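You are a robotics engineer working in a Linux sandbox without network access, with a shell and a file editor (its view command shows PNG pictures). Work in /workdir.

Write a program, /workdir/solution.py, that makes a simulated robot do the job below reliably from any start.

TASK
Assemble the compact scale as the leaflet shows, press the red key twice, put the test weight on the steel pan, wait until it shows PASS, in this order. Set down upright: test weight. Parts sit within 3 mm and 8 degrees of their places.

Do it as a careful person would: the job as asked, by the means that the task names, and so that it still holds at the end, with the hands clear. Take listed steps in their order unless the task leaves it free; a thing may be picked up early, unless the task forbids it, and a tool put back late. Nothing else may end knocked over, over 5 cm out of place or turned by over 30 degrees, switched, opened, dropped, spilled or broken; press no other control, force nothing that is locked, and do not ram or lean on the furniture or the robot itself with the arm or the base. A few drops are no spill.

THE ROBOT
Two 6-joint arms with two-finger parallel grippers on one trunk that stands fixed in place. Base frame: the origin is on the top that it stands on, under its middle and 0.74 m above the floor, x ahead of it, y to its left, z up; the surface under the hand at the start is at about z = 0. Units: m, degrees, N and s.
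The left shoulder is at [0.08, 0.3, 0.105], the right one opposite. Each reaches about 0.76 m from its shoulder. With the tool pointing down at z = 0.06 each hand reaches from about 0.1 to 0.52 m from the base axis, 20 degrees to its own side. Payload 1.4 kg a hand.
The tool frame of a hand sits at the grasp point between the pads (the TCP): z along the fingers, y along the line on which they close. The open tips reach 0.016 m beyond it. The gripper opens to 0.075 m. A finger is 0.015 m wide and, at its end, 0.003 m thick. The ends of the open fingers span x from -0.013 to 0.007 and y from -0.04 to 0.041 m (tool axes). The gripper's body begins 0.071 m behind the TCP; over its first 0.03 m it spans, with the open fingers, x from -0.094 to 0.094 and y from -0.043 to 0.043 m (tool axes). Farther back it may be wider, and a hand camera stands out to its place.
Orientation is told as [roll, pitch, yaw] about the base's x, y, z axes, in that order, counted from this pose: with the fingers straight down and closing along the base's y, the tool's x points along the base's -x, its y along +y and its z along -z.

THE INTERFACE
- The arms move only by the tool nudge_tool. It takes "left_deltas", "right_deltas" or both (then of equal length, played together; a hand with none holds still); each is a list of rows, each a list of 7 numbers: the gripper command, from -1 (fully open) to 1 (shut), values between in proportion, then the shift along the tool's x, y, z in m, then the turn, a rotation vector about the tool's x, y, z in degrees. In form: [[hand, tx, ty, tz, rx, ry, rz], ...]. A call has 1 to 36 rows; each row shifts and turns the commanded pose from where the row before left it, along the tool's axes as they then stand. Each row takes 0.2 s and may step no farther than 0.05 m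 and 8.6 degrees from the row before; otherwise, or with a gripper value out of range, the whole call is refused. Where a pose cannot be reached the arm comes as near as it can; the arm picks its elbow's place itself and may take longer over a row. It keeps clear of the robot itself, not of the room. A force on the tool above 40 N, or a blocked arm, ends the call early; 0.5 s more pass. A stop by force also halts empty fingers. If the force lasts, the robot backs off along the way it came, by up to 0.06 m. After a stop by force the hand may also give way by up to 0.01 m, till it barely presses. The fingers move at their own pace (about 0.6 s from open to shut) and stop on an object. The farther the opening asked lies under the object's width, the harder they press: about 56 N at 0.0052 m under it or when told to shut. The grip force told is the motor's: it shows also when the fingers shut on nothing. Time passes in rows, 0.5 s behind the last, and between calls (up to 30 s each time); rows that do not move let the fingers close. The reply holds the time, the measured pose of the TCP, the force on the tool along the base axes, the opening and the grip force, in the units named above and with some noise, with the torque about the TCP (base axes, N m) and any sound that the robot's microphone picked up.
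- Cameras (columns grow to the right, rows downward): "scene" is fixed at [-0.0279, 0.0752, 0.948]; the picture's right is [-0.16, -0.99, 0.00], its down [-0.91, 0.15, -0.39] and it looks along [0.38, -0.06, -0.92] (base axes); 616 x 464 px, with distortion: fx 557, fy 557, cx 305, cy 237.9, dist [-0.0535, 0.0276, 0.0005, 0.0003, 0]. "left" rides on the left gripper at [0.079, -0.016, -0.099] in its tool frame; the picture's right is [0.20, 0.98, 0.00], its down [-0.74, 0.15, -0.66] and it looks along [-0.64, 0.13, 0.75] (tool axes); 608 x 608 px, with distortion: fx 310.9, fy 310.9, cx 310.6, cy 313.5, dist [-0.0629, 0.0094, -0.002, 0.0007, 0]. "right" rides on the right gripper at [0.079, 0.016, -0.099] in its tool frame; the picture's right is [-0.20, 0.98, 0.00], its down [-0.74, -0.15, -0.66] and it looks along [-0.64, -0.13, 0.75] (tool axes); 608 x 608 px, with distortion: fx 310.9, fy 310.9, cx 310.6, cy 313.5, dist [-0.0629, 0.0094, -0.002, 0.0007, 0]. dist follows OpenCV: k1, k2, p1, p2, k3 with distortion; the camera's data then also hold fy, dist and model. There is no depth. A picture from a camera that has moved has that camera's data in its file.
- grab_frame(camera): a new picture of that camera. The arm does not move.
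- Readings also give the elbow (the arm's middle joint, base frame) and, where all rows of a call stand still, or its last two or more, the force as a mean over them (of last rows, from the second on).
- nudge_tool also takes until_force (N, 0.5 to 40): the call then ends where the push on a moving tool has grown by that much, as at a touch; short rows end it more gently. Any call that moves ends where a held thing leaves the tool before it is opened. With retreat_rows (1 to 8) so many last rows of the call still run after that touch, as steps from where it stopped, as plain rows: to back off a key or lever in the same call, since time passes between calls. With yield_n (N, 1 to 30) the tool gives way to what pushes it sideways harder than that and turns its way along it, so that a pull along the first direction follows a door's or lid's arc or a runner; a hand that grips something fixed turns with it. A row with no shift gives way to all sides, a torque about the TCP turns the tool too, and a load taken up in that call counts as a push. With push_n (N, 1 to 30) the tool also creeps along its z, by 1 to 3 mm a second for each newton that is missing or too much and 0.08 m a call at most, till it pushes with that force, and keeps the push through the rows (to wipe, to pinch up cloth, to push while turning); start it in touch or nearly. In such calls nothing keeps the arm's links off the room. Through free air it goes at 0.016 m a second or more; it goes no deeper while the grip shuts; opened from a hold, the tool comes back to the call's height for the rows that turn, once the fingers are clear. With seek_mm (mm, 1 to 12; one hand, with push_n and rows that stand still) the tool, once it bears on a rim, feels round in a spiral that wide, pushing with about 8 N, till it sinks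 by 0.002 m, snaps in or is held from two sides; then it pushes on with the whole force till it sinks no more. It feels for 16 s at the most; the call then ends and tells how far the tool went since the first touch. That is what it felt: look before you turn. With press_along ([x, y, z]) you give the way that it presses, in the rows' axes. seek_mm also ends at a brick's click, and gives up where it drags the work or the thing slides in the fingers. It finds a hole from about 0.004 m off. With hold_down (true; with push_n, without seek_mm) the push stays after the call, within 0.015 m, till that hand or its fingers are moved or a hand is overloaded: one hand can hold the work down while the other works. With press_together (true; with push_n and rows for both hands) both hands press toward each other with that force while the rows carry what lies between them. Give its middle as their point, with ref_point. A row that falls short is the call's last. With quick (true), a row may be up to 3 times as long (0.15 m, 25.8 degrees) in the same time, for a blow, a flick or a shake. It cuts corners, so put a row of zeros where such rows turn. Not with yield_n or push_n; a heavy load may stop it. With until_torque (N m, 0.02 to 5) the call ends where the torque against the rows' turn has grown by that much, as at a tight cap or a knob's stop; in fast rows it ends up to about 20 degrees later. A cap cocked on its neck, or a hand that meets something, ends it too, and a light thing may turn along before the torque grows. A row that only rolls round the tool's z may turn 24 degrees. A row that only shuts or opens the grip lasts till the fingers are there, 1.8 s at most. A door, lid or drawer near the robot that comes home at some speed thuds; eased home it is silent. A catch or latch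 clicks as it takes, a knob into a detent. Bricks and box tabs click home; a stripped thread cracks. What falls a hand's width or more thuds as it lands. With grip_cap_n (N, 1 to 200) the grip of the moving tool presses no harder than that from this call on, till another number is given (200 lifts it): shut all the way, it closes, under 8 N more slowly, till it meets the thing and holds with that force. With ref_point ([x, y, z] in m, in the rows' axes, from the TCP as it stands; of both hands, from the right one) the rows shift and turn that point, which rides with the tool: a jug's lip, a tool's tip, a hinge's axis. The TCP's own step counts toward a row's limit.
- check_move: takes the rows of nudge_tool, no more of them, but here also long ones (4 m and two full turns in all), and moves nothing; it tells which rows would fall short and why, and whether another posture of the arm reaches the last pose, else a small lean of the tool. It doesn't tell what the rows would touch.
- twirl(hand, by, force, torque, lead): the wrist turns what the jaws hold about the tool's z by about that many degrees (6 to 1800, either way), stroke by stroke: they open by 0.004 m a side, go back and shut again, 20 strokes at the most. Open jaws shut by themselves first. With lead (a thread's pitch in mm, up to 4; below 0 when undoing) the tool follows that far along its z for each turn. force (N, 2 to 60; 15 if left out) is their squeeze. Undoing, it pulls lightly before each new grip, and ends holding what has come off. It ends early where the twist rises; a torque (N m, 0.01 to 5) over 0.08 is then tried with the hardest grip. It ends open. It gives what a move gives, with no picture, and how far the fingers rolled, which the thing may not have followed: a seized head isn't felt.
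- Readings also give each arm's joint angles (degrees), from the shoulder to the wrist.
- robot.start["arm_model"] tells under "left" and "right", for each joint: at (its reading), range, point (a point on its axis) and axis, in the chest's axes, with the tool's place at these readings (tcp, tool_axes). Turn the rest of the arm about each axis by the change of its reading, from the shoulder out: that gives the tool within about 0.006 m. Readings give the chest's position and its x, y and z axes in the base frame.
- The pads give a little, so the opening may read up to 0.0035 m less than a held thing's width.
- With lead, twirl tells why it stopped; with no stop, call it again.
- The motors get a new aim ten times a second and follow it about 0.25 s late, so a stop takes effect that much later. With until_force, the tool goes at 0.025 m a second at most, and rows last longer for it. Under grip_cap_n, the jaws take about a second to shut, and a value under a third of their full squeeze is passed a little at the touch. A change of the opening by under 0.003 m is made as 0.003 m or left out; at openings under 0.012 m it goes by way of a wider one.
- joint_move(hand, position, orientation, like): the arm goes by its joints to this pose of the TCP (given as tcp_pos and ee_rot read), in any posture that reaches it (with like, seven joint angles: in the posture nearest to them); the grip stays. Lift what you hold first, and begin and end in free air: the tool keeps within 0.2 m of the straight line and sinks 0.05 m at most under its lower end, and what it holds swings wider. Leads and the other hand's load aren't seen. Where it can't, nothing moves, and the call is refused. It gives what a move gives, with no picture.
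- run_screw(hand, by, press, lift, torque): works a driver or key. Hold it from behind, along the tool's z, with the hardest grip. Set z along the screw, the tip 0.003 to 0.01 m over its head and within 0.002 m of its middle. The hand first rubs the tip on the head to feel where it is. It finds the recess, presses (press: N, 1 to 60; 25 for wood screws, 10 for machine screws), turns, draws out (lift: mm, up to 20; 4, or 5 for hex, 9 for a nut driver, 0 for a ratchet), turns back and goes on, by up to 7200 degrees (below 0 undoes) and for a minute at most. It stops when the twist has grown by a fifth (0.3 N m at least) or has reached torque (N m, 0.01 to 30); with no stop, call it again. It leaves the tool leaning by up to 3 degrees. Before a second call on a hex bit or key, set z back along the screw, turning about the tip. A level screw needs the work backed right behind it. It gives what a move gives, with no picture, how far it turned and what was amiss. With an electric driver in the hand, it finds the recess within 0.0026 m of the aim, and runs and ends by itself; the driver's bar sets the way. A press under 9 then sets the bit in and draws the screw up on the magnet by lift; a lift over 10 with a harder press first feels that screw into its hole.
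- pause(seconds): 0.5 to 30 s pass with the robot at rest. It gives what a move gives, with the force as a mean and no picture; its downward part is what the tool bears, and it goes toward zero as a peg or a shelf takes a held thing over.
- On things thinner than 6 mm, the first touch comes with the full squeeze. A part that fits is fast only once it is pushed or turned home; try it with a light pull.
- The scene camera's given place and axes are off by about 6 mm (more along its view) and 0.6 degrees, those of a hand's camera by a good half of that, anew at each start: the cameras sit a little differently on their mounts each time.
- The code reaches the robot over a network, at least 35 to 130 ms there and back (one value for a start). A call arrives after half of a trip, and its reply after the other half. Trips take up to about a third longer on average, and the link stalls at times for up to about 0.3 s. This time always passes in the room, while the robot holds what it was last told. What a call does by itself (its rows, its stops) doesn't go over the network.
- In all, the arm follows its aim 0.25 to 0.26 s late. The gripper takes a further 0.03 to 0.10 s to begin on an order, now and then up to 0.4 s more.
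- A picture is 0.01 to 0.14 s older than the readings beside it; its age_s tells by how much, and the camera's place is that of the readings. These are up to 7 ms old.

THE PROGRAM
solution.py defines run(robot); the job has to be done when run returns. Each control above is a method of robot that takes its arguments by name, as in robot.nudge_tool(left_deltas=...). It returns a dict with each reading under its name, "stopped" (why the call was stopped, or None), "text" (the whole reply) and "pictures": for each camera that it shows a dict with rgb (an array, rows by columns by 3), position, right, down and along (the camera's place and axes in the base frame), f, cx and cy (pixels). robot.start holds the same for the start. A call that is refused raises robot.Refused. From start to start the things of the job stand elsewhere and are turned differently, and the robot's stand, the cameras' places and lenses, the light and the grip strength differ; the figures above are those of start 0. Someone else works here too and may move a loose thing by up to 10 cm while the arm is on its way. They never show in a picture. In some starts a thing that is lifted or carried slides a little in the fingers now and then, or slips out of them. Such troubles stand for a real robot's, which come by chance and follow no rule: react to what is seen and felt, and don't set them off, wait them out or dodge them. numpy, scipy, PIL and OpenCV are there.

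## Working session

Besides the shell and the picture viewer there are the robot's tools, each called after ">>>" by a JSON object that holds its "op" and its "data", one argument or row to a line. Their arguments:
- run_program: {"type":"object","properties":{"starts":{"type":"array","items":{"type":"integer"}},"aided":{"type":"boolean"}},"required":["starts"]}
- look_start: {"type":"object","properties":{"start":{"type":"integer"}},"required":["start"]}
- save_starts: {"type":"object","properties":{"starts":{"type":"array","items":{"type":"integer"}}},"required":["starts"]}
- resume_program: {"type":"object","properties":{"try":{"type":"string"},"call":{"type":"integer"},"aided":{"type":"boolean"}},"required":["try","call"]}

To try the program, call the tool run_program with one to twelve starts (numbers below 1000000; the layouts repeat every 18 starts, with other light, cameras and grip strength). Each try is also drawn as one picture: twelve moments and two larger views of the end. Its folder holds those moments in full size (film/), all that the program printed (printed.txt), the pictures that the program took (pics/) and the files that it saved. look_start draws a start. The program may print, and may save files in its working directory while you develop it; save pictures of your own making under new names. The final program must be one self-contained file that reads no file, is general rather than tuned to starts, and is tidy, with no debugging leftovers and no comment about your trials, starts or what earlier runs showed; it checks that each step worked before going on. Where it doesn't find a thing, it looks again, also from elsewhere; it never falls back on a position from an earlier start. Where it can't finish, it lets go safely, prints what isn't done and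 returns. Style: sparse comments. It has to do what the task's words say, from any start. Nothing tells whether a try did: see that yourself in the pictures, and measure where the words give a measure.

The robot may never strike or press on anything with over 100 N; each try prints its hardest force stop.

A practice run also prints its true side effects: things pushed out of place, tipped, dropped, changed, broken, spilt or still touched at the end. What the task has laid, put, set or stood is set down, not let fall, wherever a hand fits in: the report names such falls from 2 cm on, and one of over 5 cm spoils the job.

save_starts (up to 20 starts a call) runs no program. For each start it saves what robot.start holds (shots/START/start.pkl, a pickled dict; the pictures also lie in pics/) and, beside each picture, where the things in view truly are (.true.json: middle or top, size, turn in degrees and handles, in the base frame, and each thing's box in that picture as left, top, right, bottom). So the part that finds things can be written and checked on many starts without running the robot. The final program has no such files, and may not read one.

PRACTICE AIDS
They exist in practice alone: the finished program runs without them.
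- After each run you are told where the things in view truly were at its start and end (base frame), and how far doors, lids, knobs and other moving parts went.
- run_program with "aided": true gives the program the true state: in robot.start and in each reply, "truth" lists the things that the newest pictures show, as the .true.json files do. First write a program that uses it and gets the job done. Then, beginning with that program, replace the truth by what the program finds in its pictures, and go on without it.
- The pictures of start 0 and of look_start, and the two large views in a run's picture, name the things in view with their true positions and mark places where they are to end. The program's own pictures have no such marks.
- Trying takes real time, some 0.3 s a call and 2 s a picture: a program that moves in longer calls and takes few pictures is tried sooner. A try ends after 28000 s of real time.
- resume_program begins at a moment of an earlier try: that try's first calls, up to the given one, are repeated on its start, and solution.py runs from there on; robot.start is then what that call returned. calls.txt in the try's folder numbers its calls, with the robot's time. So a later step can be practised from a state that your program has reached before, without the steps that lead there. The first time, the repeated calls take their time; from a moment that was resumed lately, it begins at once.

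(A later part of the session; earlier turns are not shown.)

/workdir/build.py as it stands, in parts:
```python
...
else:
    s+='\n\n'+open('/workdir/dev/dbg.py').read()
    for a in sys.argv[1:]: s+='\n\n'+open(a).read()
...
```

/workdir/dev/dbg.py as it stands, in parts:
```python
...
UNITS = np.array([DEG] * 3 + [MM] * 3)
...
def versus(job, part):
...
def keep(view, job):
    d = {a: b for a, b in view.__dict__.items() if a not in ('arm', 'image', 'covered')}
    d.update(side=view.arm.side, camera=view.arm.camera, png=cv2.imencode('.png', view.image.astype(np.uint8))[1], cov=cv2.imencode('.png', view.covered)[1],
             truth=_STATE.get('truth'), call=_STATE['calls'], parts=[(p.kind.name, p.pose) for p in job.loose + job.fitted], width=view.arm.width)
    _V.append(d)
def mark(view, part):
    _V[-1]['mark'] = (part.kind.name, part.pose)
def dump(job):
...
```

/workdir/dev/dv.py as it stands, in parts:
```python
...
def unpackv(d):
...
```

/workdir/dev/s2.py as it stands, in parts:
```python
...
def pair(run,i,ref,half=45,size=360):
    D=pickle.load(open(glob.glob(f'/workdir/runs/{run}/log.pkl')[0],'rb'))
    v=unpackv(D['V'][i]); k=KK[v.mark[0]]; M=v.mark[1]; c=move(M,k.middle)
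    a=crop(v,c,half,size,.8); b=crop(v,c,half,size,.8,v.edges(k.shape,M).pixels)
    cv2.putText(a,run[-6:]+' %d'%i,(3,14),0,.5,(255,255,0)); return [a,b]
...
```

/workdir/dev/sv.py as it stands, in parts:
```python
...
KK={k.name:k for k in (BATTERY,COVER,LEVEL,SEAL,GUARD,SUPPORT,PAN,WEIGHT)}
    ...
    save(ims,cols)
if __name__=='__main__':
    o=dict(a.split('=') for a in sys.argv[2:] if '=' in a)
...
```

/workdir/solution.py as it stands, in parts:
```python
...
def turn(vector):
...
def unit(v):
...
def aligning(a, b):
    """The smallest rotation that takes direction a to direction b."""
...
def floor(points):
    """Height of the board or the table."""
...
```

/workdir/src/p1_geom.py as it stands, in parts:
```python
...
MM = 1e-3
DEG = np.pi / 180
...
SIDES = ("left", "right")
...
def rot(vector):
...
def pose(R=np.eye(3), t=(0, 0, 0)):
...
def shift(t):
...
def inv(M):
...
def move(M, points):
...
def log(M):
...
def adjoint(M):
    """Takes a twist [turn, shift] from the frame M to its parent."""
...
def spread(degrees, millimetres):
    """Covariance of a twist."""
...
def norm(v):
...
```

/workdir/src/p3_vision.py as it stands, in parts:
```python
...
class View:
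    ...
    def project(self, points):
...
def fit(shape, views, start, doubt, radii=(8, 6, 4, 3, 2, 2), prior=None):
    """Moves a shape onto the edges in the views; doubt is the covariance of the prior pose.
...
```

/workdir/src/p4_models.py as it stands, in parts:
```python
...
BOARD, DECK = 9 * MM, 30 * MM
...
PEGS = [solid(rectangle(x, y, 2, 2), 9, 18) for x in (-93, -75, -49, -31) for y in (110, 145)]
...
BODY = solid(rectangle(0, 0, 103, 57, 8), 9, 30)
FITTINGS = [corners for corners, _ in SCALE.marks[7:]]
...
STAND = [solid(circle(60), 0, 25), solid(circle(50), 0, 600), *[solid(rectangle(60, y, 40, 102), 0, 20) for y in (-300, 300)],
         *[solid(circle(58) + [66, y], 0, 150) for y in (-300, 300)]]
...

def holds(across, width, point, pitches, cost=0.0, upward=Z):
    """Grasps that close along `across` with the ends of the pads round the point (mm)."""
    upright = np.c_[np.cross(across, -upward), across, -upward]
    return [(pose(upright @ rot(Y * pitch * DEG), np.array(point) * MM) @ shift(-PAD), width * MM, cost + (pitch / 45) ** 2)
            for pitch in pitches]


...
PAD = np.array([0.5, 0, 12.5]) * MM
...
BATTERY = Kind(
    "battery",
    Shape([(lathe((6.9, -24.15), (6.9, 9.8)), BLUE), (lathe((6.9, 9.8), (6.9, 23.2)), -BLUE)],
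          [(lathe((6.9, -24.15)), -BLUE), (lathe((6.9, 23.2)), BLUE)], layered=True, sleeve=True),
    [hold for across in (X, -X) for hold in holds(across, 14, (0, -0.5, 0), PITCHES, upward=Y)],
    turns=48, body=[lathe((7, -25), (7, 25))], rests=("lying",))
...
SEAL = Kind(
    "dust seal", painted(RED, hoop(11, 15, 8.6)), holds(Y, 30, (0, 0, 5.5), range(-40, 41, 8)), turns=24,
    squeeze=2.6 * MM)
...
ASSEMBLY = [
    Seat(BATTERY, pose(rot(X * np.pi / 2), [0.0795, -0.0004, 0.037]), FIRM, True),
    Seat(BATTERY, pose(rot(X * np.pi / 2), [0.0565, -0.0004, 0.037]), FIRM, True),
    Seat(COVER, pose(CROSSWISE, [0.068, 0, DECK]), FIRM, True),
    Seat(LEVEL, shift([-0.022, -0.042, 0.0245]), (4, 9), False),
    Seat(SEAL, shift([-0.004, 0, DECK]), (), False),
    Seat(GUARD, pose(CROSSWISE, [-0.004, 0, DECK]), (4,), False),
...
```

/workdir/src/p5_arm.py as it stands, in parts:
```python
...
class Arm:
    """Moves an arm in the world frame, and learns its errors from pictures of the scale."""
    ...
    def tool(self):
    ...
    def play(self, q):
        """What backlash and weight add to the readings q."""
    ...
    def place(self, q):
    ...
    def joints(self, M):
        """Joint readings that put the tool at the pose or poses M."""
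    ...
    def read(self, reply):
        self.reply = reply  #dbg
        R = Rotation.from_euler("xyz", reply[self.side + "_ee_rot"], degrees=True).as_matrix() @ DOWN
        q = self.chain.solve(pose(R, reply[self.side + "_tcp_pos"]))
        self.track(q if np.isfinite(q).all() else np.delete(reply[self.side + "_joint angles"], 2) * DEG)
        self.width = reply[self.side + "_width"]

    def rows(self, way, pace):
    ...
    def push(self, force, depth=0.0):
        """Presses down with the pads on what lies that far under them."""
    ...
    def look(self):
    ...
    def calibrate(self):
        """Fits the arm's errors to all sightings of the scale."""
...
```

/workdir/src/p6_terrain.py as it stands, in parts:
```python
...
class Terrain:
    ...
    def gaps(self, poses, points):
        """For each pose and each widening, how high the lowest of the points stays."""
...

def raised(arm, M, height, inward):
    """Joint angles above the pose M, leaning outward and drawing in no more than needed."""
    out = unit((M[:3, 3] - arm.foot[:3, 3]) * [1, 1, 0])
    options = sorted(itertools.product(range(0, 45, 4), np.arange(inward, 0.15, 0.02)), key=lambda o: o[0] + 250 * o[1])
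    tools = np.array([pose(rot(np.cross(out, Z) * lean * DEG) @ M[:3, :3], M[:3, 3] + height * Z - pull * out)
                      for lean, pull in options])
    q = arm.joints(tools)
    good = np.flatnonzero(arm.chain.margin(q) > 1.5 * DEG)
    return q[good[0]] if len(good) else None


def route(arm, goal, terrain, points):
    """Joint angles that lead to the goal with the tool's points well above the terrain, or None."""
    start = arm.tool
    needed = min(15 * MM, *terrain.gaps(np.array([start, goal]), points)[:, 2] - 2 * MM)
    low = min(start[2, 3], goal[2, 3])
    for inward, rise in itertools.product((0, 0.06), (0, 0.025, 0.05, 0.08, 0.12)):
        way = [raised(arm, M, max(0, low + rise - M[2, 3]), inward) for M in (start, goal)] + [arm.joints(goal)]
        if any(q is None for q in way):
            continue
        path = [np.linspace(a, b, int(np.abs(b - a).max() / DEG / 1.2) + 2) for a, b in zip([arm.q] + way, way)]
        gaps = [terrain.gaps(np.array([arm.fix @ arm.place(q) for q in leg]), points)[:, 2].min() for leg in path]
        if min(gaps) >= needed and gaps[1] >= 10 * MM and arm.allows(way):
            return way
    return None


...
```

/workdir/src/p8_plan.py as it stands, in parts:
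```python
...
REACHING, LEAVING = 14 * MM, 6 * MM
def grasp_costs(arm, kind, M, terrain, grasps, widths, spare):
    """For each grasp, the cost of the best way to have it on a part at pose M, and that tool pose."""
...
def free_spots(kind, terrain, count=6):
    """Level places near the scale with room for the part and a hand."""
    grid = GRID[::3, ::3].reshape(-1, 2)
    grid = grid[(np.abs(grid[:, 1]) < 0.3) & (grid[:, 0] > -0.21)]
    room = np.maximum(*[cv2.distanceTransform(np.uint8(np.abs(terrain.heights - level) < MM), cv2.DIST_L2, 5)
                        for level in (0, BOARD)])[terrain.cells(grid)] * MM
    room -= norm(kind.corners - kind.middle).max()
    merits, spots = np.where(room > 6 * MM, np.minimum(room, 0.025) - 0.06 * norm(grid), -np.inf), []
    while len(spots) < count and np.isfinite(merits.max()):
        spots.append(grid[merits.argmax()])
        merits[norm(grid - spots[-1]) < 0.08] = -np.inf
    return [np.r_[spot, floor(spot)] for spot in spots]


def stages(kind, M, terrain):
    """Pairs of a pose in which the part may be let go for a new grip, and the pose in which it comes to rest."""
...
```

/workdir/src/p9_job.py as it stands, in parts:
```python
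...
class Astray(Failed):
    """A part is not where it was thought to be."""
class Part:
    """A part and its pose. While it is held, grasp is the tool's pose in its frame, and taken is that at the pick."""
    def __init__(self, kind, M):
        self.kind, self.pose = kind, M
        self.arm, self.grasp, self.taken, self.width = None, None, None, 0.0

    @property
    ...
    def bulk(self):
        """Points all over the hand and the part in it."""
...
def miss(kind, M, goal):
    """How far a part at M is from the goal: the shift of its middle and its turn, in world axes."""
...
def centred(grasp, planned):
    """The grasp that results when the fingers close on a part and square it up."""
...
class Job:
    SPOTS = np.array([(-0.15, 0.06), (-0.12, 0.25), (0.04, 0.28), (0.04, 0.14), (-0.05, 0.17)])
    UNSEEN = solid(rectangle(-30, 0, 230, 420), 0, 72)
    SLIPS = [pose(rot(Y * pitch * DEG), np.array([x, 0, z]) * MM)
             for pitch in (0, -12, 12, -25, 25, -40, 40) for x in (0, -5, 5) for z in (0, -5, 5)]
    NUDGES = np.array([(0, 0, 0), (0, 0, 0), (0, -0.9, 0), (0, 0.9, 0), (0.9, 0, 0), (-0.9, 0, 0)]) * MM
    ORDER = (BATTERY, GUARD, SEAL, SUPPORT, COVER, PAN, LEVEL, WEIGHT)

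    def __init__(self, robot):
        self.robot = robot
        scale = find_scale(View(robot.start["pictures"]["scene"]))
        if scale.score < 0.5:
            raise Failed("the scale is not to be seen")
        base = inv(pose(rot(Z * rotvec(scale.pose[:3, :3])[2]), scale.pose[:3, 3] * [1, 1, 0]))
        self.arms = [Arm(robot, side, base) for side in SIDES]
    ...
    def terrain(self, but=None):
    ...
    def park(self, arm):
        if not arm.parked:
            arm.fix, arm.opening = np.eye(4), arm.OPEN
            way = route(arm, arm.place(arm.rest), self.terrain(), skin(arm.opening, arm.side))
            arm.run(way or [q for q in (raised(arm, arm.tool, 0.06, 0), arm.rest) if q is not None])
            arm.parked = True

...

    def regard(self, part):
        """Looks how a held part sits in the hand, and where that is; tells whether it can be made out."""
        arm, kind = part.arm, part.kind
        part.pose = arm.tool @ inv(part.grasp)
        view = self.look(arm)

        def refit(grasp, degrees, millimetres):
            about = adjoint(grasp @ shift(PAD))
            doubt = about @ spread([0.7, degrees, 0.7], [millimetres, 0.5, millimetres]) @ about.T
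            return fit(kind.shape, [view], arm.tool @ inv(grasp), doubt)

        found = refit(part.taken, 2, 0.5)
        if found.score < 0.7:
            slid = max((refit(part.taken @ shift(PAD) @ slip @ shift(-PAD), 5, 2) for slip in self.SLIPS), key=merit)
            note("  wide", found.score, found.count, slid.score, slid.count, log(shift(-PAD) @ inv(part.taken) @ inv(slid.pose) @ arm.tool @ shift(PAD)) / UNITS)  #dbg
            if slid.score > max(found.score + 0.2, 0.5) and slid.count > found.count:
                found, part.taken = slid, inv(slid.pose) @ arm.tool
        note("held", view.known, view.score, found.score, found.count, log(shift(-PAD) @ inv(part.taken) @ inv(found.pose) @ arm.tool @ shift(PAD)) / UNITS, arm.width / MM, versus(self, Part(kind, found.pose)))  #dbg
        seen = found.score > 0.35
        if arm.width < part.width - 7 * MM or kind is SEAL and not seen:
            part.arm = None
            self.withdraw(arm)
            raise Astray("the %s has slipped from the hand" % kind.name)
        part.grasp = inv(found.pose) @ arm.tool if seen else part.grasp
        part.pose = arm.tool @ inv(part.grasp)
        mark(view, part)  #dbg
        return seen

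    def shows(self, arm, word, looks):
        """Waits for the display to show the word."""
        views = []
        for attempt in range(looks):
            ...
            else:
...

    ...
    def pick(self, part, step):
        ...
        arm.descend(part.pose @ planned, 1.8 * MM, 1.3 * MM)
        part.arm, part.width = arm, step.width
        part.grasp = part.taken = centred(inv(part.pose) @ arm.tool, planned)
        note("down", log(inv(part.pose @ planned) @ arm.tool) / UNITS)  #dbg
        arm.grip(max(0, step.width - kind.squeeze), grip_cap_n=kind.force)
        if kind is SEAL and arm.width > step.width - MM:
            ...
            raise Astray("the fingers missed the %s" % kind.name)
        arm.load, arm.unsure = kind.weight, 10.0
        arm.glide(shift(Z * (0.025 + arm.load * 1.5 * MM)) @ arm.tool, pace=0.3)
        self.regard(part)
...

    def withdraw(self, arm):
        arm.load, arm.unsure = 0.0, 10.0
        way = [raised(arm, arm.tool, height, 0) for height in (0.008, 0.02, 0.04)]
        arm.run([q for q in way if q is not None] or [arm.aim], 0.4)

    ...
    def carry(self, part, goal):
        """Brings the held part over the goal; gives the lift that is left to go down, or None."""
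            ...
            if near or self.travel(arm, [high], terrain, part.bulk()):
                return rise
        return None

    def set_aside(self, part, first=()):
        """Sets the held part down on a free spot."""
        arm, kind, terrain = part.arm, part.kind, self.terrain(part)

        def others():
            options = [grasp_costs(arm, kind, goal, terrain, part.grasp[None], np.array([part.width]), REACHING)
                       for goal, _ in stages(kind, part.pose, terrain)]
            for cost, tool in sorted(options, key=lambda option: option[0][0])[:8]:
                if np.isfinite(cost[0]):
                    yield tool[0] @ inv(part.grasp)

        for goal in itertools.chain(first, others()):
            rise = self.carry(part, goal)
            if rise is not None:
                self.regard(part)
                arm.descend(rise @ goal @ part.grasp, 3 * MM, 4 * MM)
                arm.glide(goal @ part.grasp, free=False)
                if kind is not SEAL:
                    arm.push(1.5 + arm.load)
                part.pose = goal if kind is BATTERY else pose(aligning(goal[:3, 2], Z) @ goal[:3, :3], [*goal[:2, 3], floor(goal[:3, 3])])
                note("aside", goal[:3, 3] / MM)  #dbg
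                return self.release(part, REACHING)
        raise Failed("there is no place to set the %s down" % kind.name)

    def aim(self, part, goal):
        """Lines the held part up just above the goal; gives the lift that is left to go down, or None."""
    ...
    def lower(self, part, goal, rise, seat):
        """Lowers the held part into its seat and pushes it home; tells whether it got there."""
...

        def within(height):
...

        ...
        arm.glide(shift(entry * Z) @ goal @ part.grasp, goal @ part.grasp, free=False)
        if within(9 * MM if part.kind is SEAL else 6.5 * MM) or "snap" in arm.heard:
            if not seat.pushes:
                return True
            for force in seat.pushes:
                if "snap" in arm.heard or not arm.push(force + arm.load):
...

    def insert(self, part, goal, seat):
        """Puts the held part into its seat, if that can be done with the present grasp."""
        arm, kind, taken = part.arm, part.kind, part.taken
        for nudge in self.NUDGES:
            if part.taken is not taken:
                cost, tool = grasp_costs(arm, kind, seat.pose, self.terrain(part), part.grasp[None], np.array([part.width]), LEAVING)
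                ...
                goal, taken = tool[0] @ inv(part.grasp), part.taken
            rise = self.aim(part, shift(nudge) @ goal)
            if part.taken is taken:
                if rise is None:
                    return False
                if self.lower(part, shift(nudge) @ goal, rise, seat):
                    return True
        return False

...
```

View /workdir/v/a.png

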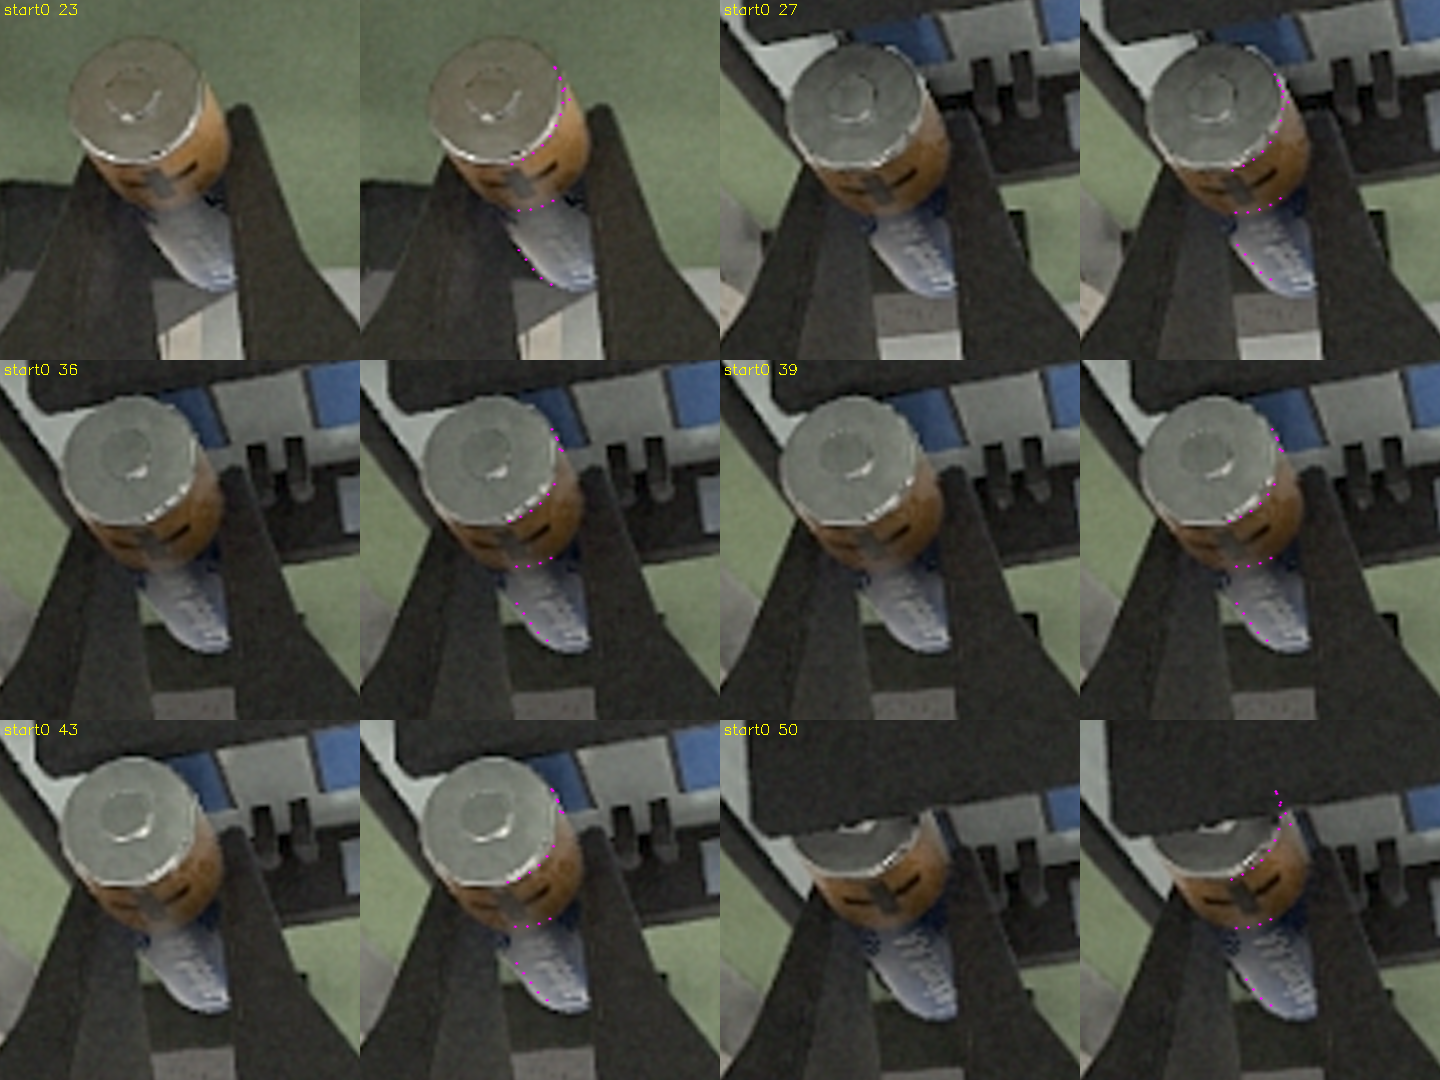

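```bash
cd /workdir/dev; ls ../shots | head -30 | tr '\n' ' '; cat > rs.py <<'E'
from sv import *
def note(*a): pass
class Fake:
    Refused=Exception
    def __init__(s): s.start=pickle.load(open('/workdir/shots/5/start.pkl','rb'))
    def check_move(s,**k): return dict(text='')
def state(run,i):
    D=pickle.load(open(glob.glob(f'/workdir/runs/{run}/log.pkl')[0],'rb')); v=unpackv(D['V'][i])
    job=Job.__new__(Job); R=Fake(); job.robot=R; job.arms=[Arm(R,s,D['base']) for s in SIDES]
    job.stand=[move(D['base'],c) for c in STAND]; job.clutter=[BODY,*FITTINGS,*PEGS,*job.stand]; job.unseen=False; job.fitted=[]
    job.loose=[Part(KK[n],M) for n,M in v.parts]
    for a in job.arms:
        for w in D['V'][:i+1]:
            if w['side']==a.side and w.get('known'): a.sightings.append((w['joints'],w['pose'],spread(.1,.5)))
        a.calibrate()
    arm=job.arms[SIDES.index(v.side)]; arm.q=v.joints-arm.play(v.joints); arm.aim=arm.q.copy(); arm.width=arm.opening=v.width
    arm.fix=v.pose@inv(v.camera)@inv(arm.tool)
    part=None
    if hasattr(v,'mark'):
        part=min([p for p in job.loose if p.kind.name==v.mark[0]],key=lambda p:norm(p.pose[:3,3]-v.mark[1][:3,3])); part.pose=v.mark[1]
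        part.arm=arm; part.grasp=part.taken=inv(part.pose)@arm.tool; part.width=v.width+.001
    return job,arm,part,v
if __name__=='__main__':
    job,arm,part,v=state('023_start5',51)
    T=job.terrain(part); goal=ASSEMBLY[3].pose
    print(arm.q/DEG, arm.chain.low/DEG, arm.chain.high/DEG, arm.tool.round(3))
    print(T.gaps(arm.tool[None],part.bulk()))
    for inw in (0,.06):
        for h in (0,.025,.05,.08):
            q=raised(arm,arm.tool,h,inw); print(inw,h,q is not None and (q/DEG).round(),q is not None and T.gaps((arm.fix@arm.place(q))[None],part.bulk()).round(3))
E
python3 rs.py
```

```text
0 1 10 11 12 13 14 15 16 17 2 3 4 5 6 7 8 9 [ 83.02369704  12.37491378 106.45593851  57.84856545  89.61344788 -82.56890383] [-148.  -88.    2.  -88.    2. -118.] [173. 118. 175.  88. 178. 118.] [[ 0.961 -0.276  0.003 -0.169]
 [-0.276 -0.961  0.002  0.004]
 [ 0.003 -0.003 -1.     0.049]
 [ 0.     0.     0.     1.   ]]
[[0.0250877 0.0250877 0.0250877]]
0 0 [ 83.  13. 107.  58.  89. -83.] [[0.025 0.025 0.025]]
0 0.025 [ 83.  11. 102.  63.  89. -83.] [[0.05 0.05 0.05]]
0 0.05 [ 83.  11.  98.  69.  89. -83.] [[0.075 0.075 0.075]]
0 0.08 [ 83.  10.  91.  76.  89. -83.] [[0.105 0.105 0.105]]
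0.06 0 [ 86.   0. 121.  56.  89. -80.] [[ 0.025  0.025 -0.493]]
0.06 0.025 [ 86.  -1. 116.  62.  89. -80.] [[ 0.05   0.05  -0.468]]
0.06 0.05 [ 86.  -2. 111.  68.  89. -80.] [[ 0.075  0.075 -0.443]]
0.06 0.08 [ 86.  -2. 105.  75.  89. -80.] [[ 0.105  0.105 -0.413]]
```

```bash
cd /workdir/dev; sed -n '/test weight left 5.89/,$p' ../runs/023_start0/log.txt | cut -c1-170; python3 s1.py 023_start0 | tail -5;  grep -h "  wide" ../runs/02[23]*/log.txt | awk '$6>$4+0.1' | cut -c1-100 | wc -l
```

```text
c458 v118 PLAN test weight left 5.89 False 0.04 [-4.0 0.0 55.5] [0.6 -0.2 -0.8]
c463 v118    align [0.0 0.1 -1.8] [0.2 -0.0 -0.1]
c464 v119 hover True 0.73 167 [-0.6 0.1 -0.0] [0.7 0.6 -3.0]
c465 v119    align [1.1 -0.9 0.9] [0.1 -0.2 0.2]
c465 v119 down [-0.1 -0.2 -0.1 -1.3 -1.2 0.1]
c466 v119 shut 37.30 38.00 56.20
c468 v120 held True 0.70 0.71 119 [0.2 -1.1 0.2 0.1 0.3 0.6] 37.30 err[-1.6 -0.6 0.8] tilt 89
c472 v120    align [-1.7 0.3 -3.2] [0.6 0.3 0.3]
c474 v120    align [0.5 -0.2 1.3] [-0.1 -0.2 0.0]
c475 v121   wide 0.63 104 0.64 103 [0.5 -1.1 0.7 2.7 0.1 -1.8]
c475 v121 held False 0.30 0.63 104 [0.1 -1.9 0.1 0.4 0.2 0.6] 37.30 err[2.1 2.2 -3.9] tilt 2
c475 v121 off [0.1 0.2 -2.4] [-0.9 0.4 0.0]
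c477 v122   wide 0.67 110 0.68 113 [0.2 -1.9 0.1 0.3 0.2 0.8]
c477 v122 held False 0.31 0.67 110 [0.1 -1.8 0.1 0.5 0.2 0.5] 37.30 err[1.7 1.1 -4.4] tilt 1
c477 v122 within 6.50 [0.7 -0.9 1.1] [-0.0 -0.2 -0.0] [1.6 0.7 -5.8] 
c478 v122 push 2 [0.2 1.1 -5.4] [2.3 -0.5 -0.0] [-4.2 0.8 -2.3] 
c480 v123   wide 0.68 112 0.70 115 [0.0 -1.8 0.0 0.5 0.2 0.4]
c480 v123 held False 0.31 0.68 112 [0.0 -1.8 -0.1 0.5 0.1 0.4] 37.30 err[1.9 1.4 -5.0] tilt 1
c480 v123 within 2.50 [-0.1 0.4 -5.5] [2.2 -0.6 -0.0] [-1.4 1.9 1.9] 
c488 v125 SEATED test weight 0.78 [-1.4 -0.5 1.1] [-0.3 0.0 0.0] 0.78 [-1.7 -0.5 1.7] [-0.2 -0.1 0.0] err[-0.4 0.5 1.6] tilt 0
c488 v125 DONE test weight
c491 v126 display PASS PASS
test weight
  v120 c468 true [3.2 0.4 6.6] est [ 4.1 -0.3  5.1] tilt 89 est 89.2 z 30
  v121 c475 true [8.5 1.2 5.2] est [ 3.7 -0.2  5.1] tilt 2 est 1.0 z 94
  v122 c477 true [8.2 1.1 4. ] est [ 3.7 -0.2  5.2] tilt 1 est 0.2 z 94
  v123 c480 true [8.8 1.3 3.8] est [ 3.6 -0.1  5.3] tilt 1 est 2.3 z 88
22
```

```bash
cd /workdir/dev; cat > s3.py <<'E'
from sv import *
import sys
ACROSS=np.array([.82,0,.57])
SL=[shift(PAD)@pose(rot(Y*p*DEG),ACROSS*d*MM)@shift(-PAD) for p in (0,-10,10,-22,22,-36,36) for d in (0,-3,3,-6,6,-10,10)]
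def refit(k,v,tool,g,deg,mm):
    about=adjoint(g@shift(PAD)); doubt=about@spread([.7,deg,.7],[mm,.5,mm])@about.T
    return fit(k.shape,[v],tool@inv(g),doubt)
def apart(v,k,A,B): return norm(v.project(move(A,k.points))-v.project(move(B,k.points))).mean()
def seqs(runs):
    for f in sorted(sum([glob.glob(f'/workdir/runs/{r}/log.pkl') for r in runs],[])):
        D=pickle.load(open(f,'rb')); last=-5
        for i,d in enumerate(D['V']):
            if 'mark' not in d: continue
            v=unpackv(d); k=KK[d['mark'][0]]; tool=v.pose@inv(v.camera)
            if i!=last+1:
                P=min([M for n,M in d['parts'] if n==k.name],key=lambda M:norm(M[:3,3]-d['mark'][1][:3,3])); taken=inv(P)@tool
            last=i
            yield f.split('/')[-2],i,v,k,tool,taken
if __name__=='__main__':
  n=0
  for name,i,v,k,tool,taken in seqs(sys.argv[1:]):
    f=refit(k,v,tool,taken,2,.5); n+=1
    if f.score<.75:
        s=max((refit(k,v,tool,taken@S,4,.7) for S in SL),key=lambda r:r.score*r.count)
        d=apart(v,k,s.pose,f.pose)
        if s.score>f.score+.08: print(name,i,k.name,'%.2f %d -> %.2f %d px %.1f'%(f.score,f.count,s.score,s.count,d),(log(shift(-PAD)@inv(taken)@inv(s.pose)@tool@shift(PAD))/np.array([DEG]*3+[MM]*3))[[1,3,5]].round(1),flush=True)
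  print(n)
E
(python3 s3.py 023* > /tmp/a.txt 2>&1 &  python3 s3.py 022_start3 021* 020* 018* > /tmp/b.txt 2>&1; wait); cat /tmp/a.txt /tmp/b.txt | cut -c1-200
```

```text
023_start0 32 battery 0.41 9 -> 0.52 16 px 11.6 [-15.2  -4.7  -3.3]
023_start0 33 battery 0.33 8 -> 0.50 15 px 11.7 [-15.4  -4.7  -3.3]
023_start0 35 battery 0.39 9 -> 0.48 14 px 11.7 [-15.8  -4.7  -3.3]
023_start0 38 battery 0.35 8 -> 0.52 15 px 11.7 [-15.9  -4.7  -3.3]
023_start0 40 battery 0.35 8 -> 0.52 15 px 11.8 [-16.2  -4.7  -3.3]
023_start0 41 battery 0.30 7 -> 0.41 12 px 11.7 [-16.1  -4.7  -3.3]
023_start0 42 battery 0.30 7 -> 0.48 14 px 11.9 [-16.2  -4.7  -3.3]
023_start0 50 battery 0.52 12 -> 0.62 15 px 0.2 [ 1. -0. -0.]
023_start0 61 battery cover 0.65 74 -> 0.90 75 px 21.1 [-16.    7.8   5.2]
023_start0 62 battery cover 0.65 73 -> 0.89 75 px 21.2 [-15.9   7.9   5.4]
023_start0 63 battery cover 0.65 73 -> 0.93 78 px 21.1 [-15.9   7.9   5.4]
023_start0 100 pan support 0.49 57 -> 0.60 63 px 11.4 [33.1 -0.2 -0.1]
023_start0 120 test weight 0.30 59 -> 0.45 90 px 12.6 [-10.4  -5.1  -3.7]
023_start0 121 test weight 0.45 86 -> 0.66 109 px 7.9 [-2.   2.6  1.7]
023_start0 122 test weight 0.46 86 -> 0.58 122 px 20.2 [-23.4  -5.1  -4.6]
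023_start0 123 test weight 0.43 85 -> 0.58 122 px 19.3 [-23.3  -5.3  -4.4]
023_start1 34 battery 0.61 28 -> 0.84 36 px 2.9 [1.4 1.3 1.1]
023_start1 36 battery 0.49 23 -> 0.71 32 px 5.2 [11.2  1.3  1.1]
023_start5 37 battery cover 0.65 76 -> 0.88 82 px 19.2 [-16.    7.9   5.6]
023_start5 45 bubble level 0.47 14 -> 0.87 26 px 2.4 [-11.2   0.   -0.1]
023_start5 46 bubble level 0.69 20 -> 0.87 27 px 1.1 [1.8 1.2 0.9]
023_start6 22 battery 0.61 28 -> 0.84 37 px 3.5 [0.  1.9 1.5]
023_start6 23 battery 0.48 21 -> 0.70 31 px 3.2 [-0.2  1.7  1.4]
023_start6 24 battery 0.52 23 -> 0.79 34 px 3.6 [0.5 2.1 1.2]
023_start6 30 battery 0.49 20 -> 0.82 31 px 3.6 [8.9 1.1 0.6]
023_start6 31 battery 0.51 21 -> 0.76 29 px 3.1 [8.5 0.9 0.5]
023_start6 33 battery 0.64 30 -> 0.74 34 px 2.3 [1.3 1.3 1.3]
023_start6 34 battery 0.59 27 -> 0.68 28 px 2.9 [2.3 1.5 1.3]
93
022_start3 24 battery 0.61 28 -> 0.69 31 px 0.7 [0.7 1.2 0.5]
022_start3 29 battery 0.73 38 -> 0.83 40 px 1.9 [1.  1.3 1.1]
022_start3 30 battery 0.67 35 -> 0.83 39 px 1.7 [0.7 1.2 1. ]
022_start3 35 battery 0.53 23 -> 0.67 29 px 0.5 [0.7 0.9 0.6]
022_start3 42 battery cover 0.67 71 -> 0.77 80 px 3.6 [0.3 1.  2. ]
022_start3 56 dust seal 0.72 63 -> 0.85 75 px 0.5 [2.7 2.2 1.6]
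022_start3 64 dust seal 0.67 68 -> 0.91 93 px 1.2 [ 9.7 -2.6 -1.8]
022_start3 65 dust seal 0.44 42 -> 0.91 96 px 4.5 [11.3 -2.5 -2.3]
022_start3 66 dust seal 0.35 33 -> 0.79 79 px 5.3 [13.6 -2.3 -3. ]
022_start3 82 pan support 0.50 55 -> 0.60 65 px 1.8 [0.3 1.6 0.5]
022_start3 83 pan support 0.41 45 -> 0.61 67 px 10.4 [30.8 -2.6 -1.7]
37
```

```bash
cd /workdir; python3 - <<'E'
def sub(p,a,b,n=1):
    s=open(p).read(); assert s.count(a)>=1,(p,a); open(p,'w').write(s.replace(a,b) if n==0 else s.replace(a,b,n))
J='src/p9_job.py'; T='src/p6_terrain.py'; M='src/p4_models.py'; P='src/p8_plan.py'; A='src/p5_arm.py'
sub(T,'def raised(arm, M, height, inward):','def raised(arm, M, height):')
sub(T,'np.arange(inward, 0.15, 0.02)','np.arange(0, 0.15, 0.02)')
sub(T,'''    for inward, rise in itertools.product((0, 0.06), (0, 0.025, 0.05, 0.08, 0.12)):
        way = [raised(arm, M, max(0, low + rise - M[2, 3]), inward) for M in (start, goal)] + [arm.joints(goal)]
''','''    for detour, rise in itertools.product((0, 0.03, 0.07), (0, 0.025, 0.05, 0.08, 0.12)):
        stops = [shift(X * np.clip(-0.05 - M[0, 3], -detour, detour)) @ M for M in (start, goal)]
        way = [raised(arm, M, max(0, low + rise - M[2, 3])) for M in stops] + [arm.joints(goal)]
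''')
sub(J,'raised(arm, arm.tool, 0.06, 0)','raised(arm, arm.tool, 0.06)')
sub(J,'raised(arm, arm.tool, height, 0)','raised(arm, arm.tool, height)')
sub(P,'(grid[:, 0] > -0.21)','(grid[:, 0] > -0.12)')
sub(M,'''def holds(across, width, point, pitches, cost=0.0, upward=Z):
    """Grasps that close along `across` with the ends of the pads round the point (mm)."""
    upright = np.c_[np.cross(across, -upward), across, -upward]
    return [(pose(upright @ rot(Y * pitch * DEG), np.array(point) * MM) @ shift(-PAD), width * MM, cost + (pitch / 45) ** 2)
            for pitch in pitches]
''','''def holds(across, width, point, pitches, cost=0.0, upward=Z, leeway=45):
    """Grasps that close along `across` with the ends of the pads round the point (mm).

    A forward pitch brings the camera over the part, from where it judges the part's place best.
    """
    upright = np.c_[np.cross(across, -upward), across, -upward]
    return [(pose(upright @ rot(Y * pitch * DEG), np.array(point) * MM) @ shift(-PAD), width * MM,
             cost + ((pitch - 16) / leeway) ** 2) for pitch in pitches]
''')
sub(M,'PITCHES, upward=Y)]','PITCHES, upward=Y, leeway=22)]')
sub(M,"shift([-0.004, 0, DECK]), (), False)","shift([-0.004, 0, DECK]), (2,), False)")
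sub(A,'''        self.width = reply[self.side + "_width"]
''','''        self.width, self.squeeze = reply[self.side + "_width"], reply[self.side + "_grasp_force"]
''')
sub(J,'''    SLIPS = [pose(rot(Y * pitch * DEG), np.array([x, 0, z]) * MM)
             for pitch in (0, -12, 12, -25, 25, -40, 40) for x in (0, -5, 5) for z in (0, -5, 5)]
    NUDGES = np.array([(0, 0, 0), (0, 0, 0), (0, -0.9, 0), (0, 0.9, 0), (0.9, 0, 0), (-0.9, 0, 0)]) * MM
''','''    # At the pads, with z along the camera's line of sight, which one picture tells little about.
    SIGHT = shift(PAD) @ turn(-35 * DEG * Y)
    SLIPS = [pose(rot(Y * pitch * DEG), X * x * MM) for pitch in (0, -10, 10, -22, 22, -36, 36) for x in (0, -4, 4, -9, 9)]
    NUDGES = np.array([(0, 0, 0), (0, 0, 0), (0, -1.2, 0), (0, 1.2, 0), (1.2, 0, 0), (-1.2, 0, 0)]) * MM
''')
s=open(J).read()
a=s.index('    def regard(self, part):'); b=s.index('    def shows(self')
s=s[:a]+'''    def feel(self, part):
        arm = part.arm
        if arm.width < part.width - 7 * MM or arm.squeeze < 2.5:
            part.arm = None
            self.withdraw(arm)
            raise Astray("the %s has slipped from the hand" % part.kind.name)

    def regard(self, part):
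        """Looks how a held part sits in the hand, and where that is; tells whether it can be made out."""
        self.feel(part)
        arm, kind = part.arm, part.kind
        part.pose = arm.tool @ inv(part.grasp)
        view = self.look(arm)

        def refit(grasp, degrees):
            about = adjoint(grasp @ self.SIGHT)
            return fit(kind.shape, [view], arm.tool @ inv(grasp), about @ spread([0.7, degrees, 0.7], [1.2, 0.5, 0.3]) @ about.T)

        found = refit(part.taken, 2)
        if found.score < 0.7:
            slid = max((refit(part.taken @ self.SIGHT @ slip @ inv(self.SIGHT), 4) for slip in self.SLIPS),
                       key=lambda result: result.score * result.count)
            note("  wide", found.score, found.count, slid.score, slid.count, log(shift(-PAD) @ inv(part.taken) @ inv(slid.pose) @ arm.tool @ shift(PAD)) / UNITS)  #dbg
            if slid.score > max(found.score + 0.2, 0.64) and slid.count > 1.25 * found.count:
                note("SLID")  #dbg
                found, part.taken = slid, inv(slid.pose) @ arm.tool
        note("held", view.known, view.score, found.score, found.count, log(shift(-PAD) @ inv(part.taken) @ inv(found.pose) @ arm.tool @ shift(PAD)) / UNITS, arm.width / MM, arm.squeeze, versus(self, Part(kind, found.pose)))  #dbg
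        seen = found.score > 0.3
        part.grasp = inv(found.pose) @ arm.tool if seen else part.grasp
        part.pose = arm.tool @ inv(part.grasp)
        mark(view, part)  #dbg
        return seen

'''+s[b:]
open(J,'w').write(s)
sub(J,'''        part.arm, part.width = arm, step.width
        part.grasp = part.taken = centred(inv(part.pose) @ arm.tool, planned)
        note("down", log(inv(part.pose @ planned) @ arm.tool) / UNITS)  #dbg
''','''        part.arm, part.width, part.origin = arm, step.width, part.pose
        note("down", log(inv(part.pose @ planned) @ arm.tool) / UNITS)  #dbg
''')
sub(J,'''        arm.load, arm.unsure = kind.weight, 10.0
''','''        note("  sunk", log(inv(part.pose @ planned) @ arm.tool) / UNITS)  #dbg
        known = self.look(arm).known  #dbg
        note("  seen", known, log(inv(part.pose @ planned) @ arm.tool) / UNITS)  #dbg
        part.grasp = part.taken = centred(inv(part.pose) @ arm.tool, planned)
        arm.load, arm.unsure = kind.weight, 10.0
''')
sub(J,'''        self.arm, self.grasp, self.taken, self.width = None, None, None, 0.0
''','''        self.arm, self.grasp, self.taken, self.origin, self.width = None, None, None, None, 0.0
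''')
sub(J,'''                return rise
        return None

    def set_aside''','''                return rise
        self.feel(part)
        return None

    def set_aside''')
s=open(J).read()
a=s.index('        def others():'); b=s.index('            rise = self.carry(part, goal)\n            if rise is not None:')
s=s[:a]+'''        def others():
            goals = [goal for goal, _ in stages(kind, part.pose, terrain)] + [part.origin]
            for lift in (0, 4 * MM, 9 * MM):
                options = [grasp_costs(arm, kind, shift(lift * Z) @ goal, terrain, part.grasp[None], np.array([part.width]), REACHING)
                           for goal in goals]
                for cost, tool in sorted(options, key=lambda option: option[0][0])[:8]:
                    if np.isfinite(cost[0]):
                        yield tool[0] @ inv(part.grasp)

        for goal in itertools.chain(first, others()):
'''+s[b:]
open(J,'w').write(s)
sub(J,'''                if kind is not SEAL:
                    arm.push(1.5 + arm.load)
                part.pose = goal if kind is BATTERY else pose(aligning(goal[:3, 2], Z) @ goal[:3, :3], [*goal[:2, 3], floor(goal[:3, 3])])
''','''                arm.push(1.5 + arm.load)
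                upright = pose(aligning(goal[:3, 2], Z) @ goal[:3, :3], goal[:3, 3]) if goal[2, 2] > 0.7 else goal
                part.pose = shift(Z * (floor(goal[:3, 3]) - move(upright, kind.corners)[:, 2].min())) @ upright
''')
sub(J,'''        arm, kind, taken = part.arm, part.kind, part.taken
        for nudge in self.NUDGES:
''','''        arm, kind, taken, bias = part.arm, part.kind, part.taken, np.zeros(3)
        for nudge in self.NUDGES:
''')
sub(J,'''            rise = self.aim(part, shift(nudge) @ goal)
            if part.taken is taken:
                if rise is None:
                    return False
                if self.lower(part, shift(nudge) @ goal, rise, seat):
                    return True
''','''            aimed = shift(bias if bias.any() else nudge) @ goal
            rise = self.aim(part, aimed)
            if part.taken is taken:
                if rise is None:
                    return False
                if self.lower(part, aimed, rise, seat):
                    return True
                # A part that has landed on a rim is highest on that side.
                high = np.cross(Z, miss(kind, part.pose, aimed)[1])
                bias = (aimed - goal)[:3, 3] - 1.2 * MM * unit(high) if norm(high) > 3.5 * DEG else np.zeros(3)
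''')
sub(J,'within(9 * MM if part.kind is SEAL else 6.5 * MM)','within(6.5 * MM)')
sub(J,'''            if not seat.pushes:
                return True
''','')
D='dev/dbg.py'
sub(D,"width=view.arm.width)","width=view.arm.width, errors=view.arm.errors)")
sub(D,"    _V[-1]['mark'] = (part.kind.name, part.pose)","    _V[-1]['mark'] = (part.kind.name, part.pose); _V[-1]['taken'] = part.taken")
E
python3 build.py; python3 -m pyflakes solution.py 2>&1 | head
```

```text
1617 lines
python3.13: No module named pyflakes
```

>>> {"op": "run_program", "data": {
  "starts": [1,4,5,6],
  "aided": true
}}

```text
start 1: the program ran to its end; ended at 962 s after 697 calls; force stops 0; side effects: none; picture: runs/024_start1/film.png
truly, at the start (base frame, m): dust seal middle [0.186, 0.159, 0.014], turned 114.0 degrees; steel pan middle [0.363, -0.123, 0.014], turned -90.0 degrees; pan guard middle [0.334, -0.227, 0.018], turned 63.0 degrees; penlight battery middle [0.323, 0.24, 0.016], turned 5.0 degrees; penlight battery middle [0.192, 0.256, 0.016], turned -9.0 degrees; battery cover middle [0.388, 0.117, 0.018], turned -115.0 degrees; bubble level middle [0.256, 0.273, 0.008], turned -180.0 degrees; pan support middle [0.265, -0.101, 0.016], turned 82.0 degrees; red key middle [0.255, -0.032, 0.031], slid to -0.0 (shut 0.0, open 0.002); test weight middle [0.222, -0.233, 0.042], turned -14.0 degrees; steel pan top [0.363, -0.123, 0.019], turned -90.0 degrees; compact scale middle [0.318, 0.002, 0.03], turned -90.0 degrees; scale job board middle [0.318, 0.002, 0.012], turned -90.0 degrees; grey key middle [0.232, -0.032, 0.031], slid to -0.0 (shut 0.0, open 0.002); leaflet middle [0.579, 0.009, 0.133], turned -90.0 degrees; duster middle [0.568, 0.702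, 0.021], its own corners [[0.507, 0.675, 0.001], [0.473, 0.751, 0.004], [0.582, 0.651, 0.042], [0.623, 0.618, 0.001]], 21% lying open
truly, at the end (base frame, m): dust seal middle [0.186, 0.158, 0.014], turned 118.0 degrees; steel pan middle [0.363, -0.123, 0.014], turned -90.0 degrees; pan guard middle [0.334, -0.227, 0.018], turned 63.0 degrees; battery cover middle [0.386, 0.002, 0.038], turned 90.0 degrees; bubble level middle [0.296, -0.04, 0.032], turned 169.0 degrees; pan support middle [0.265, -0.101, 0.016], turned 82.0 degrees; red key middle [0.255, -0.032, 0.031], slid to -0.0 (shut 0.0, open 0.002); test weight middle [0.222, -0.233, 0.042], turned -14.0 degrees; steel pan top [0.363, -0.123, 0.019], turned -90.0 degrees; compact scale middle [0.318, 0.002, 0.03], turned -90.0 degrees; scale job board middle [0.318, 0.002, 0.012], turned -90.0 degrees; grey key middle [0.232, -0.032, 0.031], slid to -0.0 (shut 0.0, open 0.002); leaflet middle [0.579, 0.009, 0.133], turned -90.0 degrees; duster middle [0.568, 0.702, 0.021], its own corners [[0.507, 0.675, 0.001], [0.473, 0.751, 0.004], [0.582, 0.651, 0.042], [0.623, 0.618, 0.001]], 21% lying open
truly, parts that move: red key slides from 0 (shut) to 2 (open) mm: -0 at the start, -0 to -0 on the way, -0 at the end; grey key slides from 0 (shut) to 2 (open) mm: -0 at the start, -0 to -0 on the way, -0 at the end
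Stopped: the dust seal does not go into its place. Not done: fit the dust seal; fit the pan guard; fit the pan support; fit the steel pan; press the red key; press the red key again; put the test weight on the pan; wait for PASS.
calls 697 views 191 t 961.5 real 1517

start 4: the program ran to its end; ended at 280 s after 169 calls; force stops 0; side effects: cs cover is still touched; picture: runs/024_start4/film.png
truly, at the start (base frame, m): dust seal middle [0.227, 0.156, 0.011], turned 101.0 degrees; steel pan middle [0.407, -0.107, 0.014], turned -77.0 degrees; pan guard middle [0.446, -0.267, 0.017], turned -32.0 degrees; penlight battery middle [0.244, 0.071, 0.016], turned -92.0 degrees; penlight battery middle [0.321, 0.239, 0.016], turned 128.0 degrees; battery cover middle [0.484, 0.187, 0.018], turned 70.0 degrees; bubble level middle [0.24, 0.212, 0.017], turned -161.0 degrees; pan support middle [0.312, -0.138, 0.016], turned 93.0 degrees; red key middle [0.305, -0.032, 0.031], slid to -0.0 (shut 0.0, open 0.002); test weight middle [0.286, -0.313, 0.019], turned 178.0 degrees; steel pan top [0.407, -0.107, 0.019], turned -77.0 degrees; compact scale middle [0.368, 0.002, 0.03], turned -90.0 degrees; grey key middle [0.282, -0.032, 0.031], slid to -0.0 (shut 0.0, open 0.002); scale job board middle [0.368, 0.002, 0.012], turned -90.0 degrees; leaflet middle [0.634, 0.046, 0.133], turned -90.0 degrees
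truly, at the end (base frame, m): dust seal middle [0.227, 0.156, 0.011], turned 101.0 degrees; steel pan middle [0.407, -0.107, 0.014], turned -77.0 degrees; pan guard middle [0.446, -0.267, 0.017], turned -32.0 degrees; penlight battery middle [0.447, 0.002, 0.036], turned -90.0 degrees; penlight battery middle [0.425, 0.002, 0.037], turned -90.0 degrees; battery cover middle [0.486, 0.186, 0.041], turned 70.0 degrees; bubble level middle [0.24, 0.212, 0.017], turned -161.0 degrees; pan support middle [0.312, -0.138, 0.016], turned 94.0 degrees; red key middle [0.305, -0.032, 0.031], slid to -0.0 (shut 0.0, open 0.002); test weight middle [0.286, -0.313, 0.019], turned 178.0 degrees; steel pan top [0.407, -0.107, 0.019], turned -77.0 degrees; compact scale middle [0.368, 0.002, 0.03], turned -90.0 degrees; leaflet middle [0.634, 0.046, 0.133], turned -90.0 degrees; scale job board middle [0.368, 0.002, 0.012], turned -90.0 degrees; grey key middle [0.282, -0.032, 0.031], slid to -0.0 (shut 0.0, open 0.002)
truly, parts that move: red key slides from 0 (shut) to 2 (open) mm: -0 at the start, -0 to -0 on the way, -0 at the end; grey key slides from 0 (shut) to 2 (open) mm: -0 at the start, -0 to -0 on the way, -0 at the end
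Stopped: there is no place to set the battery cover down. Not done: fit the battery cover; fit the bubble level; fit the dust seal; fit the pan guard; fit the pan support; fit the steel pan; press the red key; press the red key again; put the test weight on the pan; wait for PASS.
The hands are not clear: there is no place to set the battery cover down.
calls 169 views 45 t 280.1 real 380

start 5: the program ran to its end; ended at 797 s after 567 calls; force stops 0; side effects: none; picture: runs/024_start5/film.png
truly, at the start (base frame, m): dust seal middle [0.174, 0.154, 0.01], turned -118.0 degrees; steel pan middle [0.42, -0.124, 0.014], turned 51.0 degrees; pan guard middle [0.424, -0.235, 0.018], turned 162.0 degrees; penlight battery middle [0.246, 0.311, 0.007], turned -48.0 degrees; penlight battery middle [0.251, 0.208, 0.016], turned 55.0 degrees; battery cover middle [0.351, 0.277, 0.015], turned -29.0 degrees; bubble level middle [0.164, -0.082, 0.008], turned -88.0 degrees; pan support middle [0.31, -0.196, 0.016], turned 5.0 degrees; red key middle [0.255, -0.032, 0.031], slid to -0.0 (shut 0.0, open 0.002); test weight middle [0.223, -0.145, 0.042], turned -74.0 degrees; steel pan top [0.42, -0.124, 0.019], turned 51.0 degrees; compact scale middle [0.318, 0.002, 0.03], turned -90.0 degrees; leaflet middle [0.581, 0.071, 0.133], turned -91.0 degrees; scale job board middle [0.318, 0.002, 0.012], turned -90.0 degrees; grey key middle [0.232, -0.032, 0.031], slid to -0.0 (shut 0.0, open 0.002)
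truly, at the end (base frame, m): steel pan middle [0.314, 0.002, 0.05], turned -90.0 degrees; pan guard middle [0.314, 0.001, 0.038], turned -90.0 degrees; battery cover middle [0.386, 0.001, 0.038], turned -90.0 degrees; bubble level middle [0.296, -0.041, 0.032], turned -155.0 degrees; red key middle [0.255, -0.032, 0.031], slid to -0.0 (shut 0.0, open 0.002); test weight middle [0.312, 0.0, 0.088], turned 109.0 degrees; steel pan top [0.314, 0.002, 0.055], turned -90.0 degrees; compact scale middle [0.318, 0.001, 0.03], turned -90.0 degrees; leaflet middle [0.581, 0.071, 0.133], turned -91.0 degrees; scale job board middle [0.318, 0.002, 0.012], turned -90.0 degrees; grey key middle [0.232, -0.032, 0.031], slid to -0.0 (shut 0.0, open 0.002)
truly, parts that move: red key slides from 0 (shut) to 2 (open) mm: -0 at the start, -0 to 1.5 on the way, -0 at the end; grey key slides from 0 (shut) to 2 (open) mm: -0 at the start, -0 to -0 on the way, -0 at the end
The scale is assembled and shows PASS.
calls 567 views 144 t 796.7 real 1111

start 6: the program ran to its end; ended at 263 s after 175 calls; force stops 0; side effects: cs cover is still touched; picture: runs/024_start6/film.png
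truly, at the start (base frame, m): dust seal middle [0.287, -0.088, 0.014], turned 73.0 degrees; steel pan middle [0.402, -0.116, 0.014], turned -18.0 degrees; pan guard middle [0.389, -0.236, 0.018], turned -16.0 degrees; penlight battery middle [0.172, 0.057, 0.013], turned -6.0 degrees; penlight battery middle [0.25, 0.184, 0.016], turned -166.0 degrees; battery cover middle [0.436, 0.15, 0.018], turned -105.0 degrees; bubble level middle [0.169, 0.097, 0.008], turned -88.0 degrees; pan support middle [0.17, -0.24, 0.009], turned 46.0 degrees; red key middle [0.255, -0.032, 0.031], slid to -0.0 (shut 0.0, open 0.002); test weight middle [0.281, -0.175, 0.042], turned 73.0 degrees; steel pan top [0.402, -0.116, 0.019], turned -18.0 degrees; compact scale middle [0.318, 0.002, 0.03], turned -90.0 degrees; grey key middle [0.232, -0.032, 0.031], slid to -0.0 (shut 0.0, open 0.002); scale job board middle [0.318, 0.002, 0.012], turned -90.0 degrees; leaflet middle [0.578, 0.002, 0.133], turned -90.0 degrees
truly, at the end (base frame, m): dust seal middle [0.287, -0.088, 0.014], turned 73.0 degrees; steel pan middle [0.402, -0.116, 0.014], turned -18.0 degrees; pan guard middle [0.389, -0.236, 0.018], turned -16.0 degrees; penlight battery middle [0.398, 0.001, 0.036], turned -90.0 degrees; penlight battery middle [0.375, 0.001, 0.036], turned -90.0 degrees; battery cover middle [0.437, 0.149, 0.041], turned -105.0 degrees; bubble level middle [0.169, 0.097, 0.008], turned -88.0 degrees; pan support middle [0.169, -0.241, 0.008], turned 46.0 degrees; red key middle [0.255, -0.032, 0.031], slid to -0.0 (shut 0.0, open 0.002); test weight middle [0.281, -0.175, 0.042], turned 73.0 degrees; steel pan top [0.402, -0.116, 0.019], turned -18.0 degrees; compact scale middle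 [0.318, 0.002, 0.03], turned -90.0 degrees; scale job board middle [0.318, 0.002, 0.012], turned -90.0 degrees; leaflet middle [0.578, 0.002, 0.133], turned -90.0 degrees; grey key middle [0.232, -0.032, 0.031], slid to -0.0 (shut 0.0, open 0.002)
truly, parts that move: red key slides from 0 (shut) to 2 (open) mm: -0 at the start, -0 to -0 on the way, -0 at the end; grey key slides from 0 (shut) to 2 (open) mm: -0 at the start, -0 to -0 on the way, -0 at the end
Stopped: there is no place to set the battery cover down. Not done: fit the battery cover; fit the bubble level; fit the dust seal; fit the pan guard; fit the pan support; fit the steel pan; press the red key; press the red key again; put the test weight on the pan; wait for PASS.
The hands are not clear: there is no place to set the battery cover down.
calls 175 views 48 t 263.2 real 385
```

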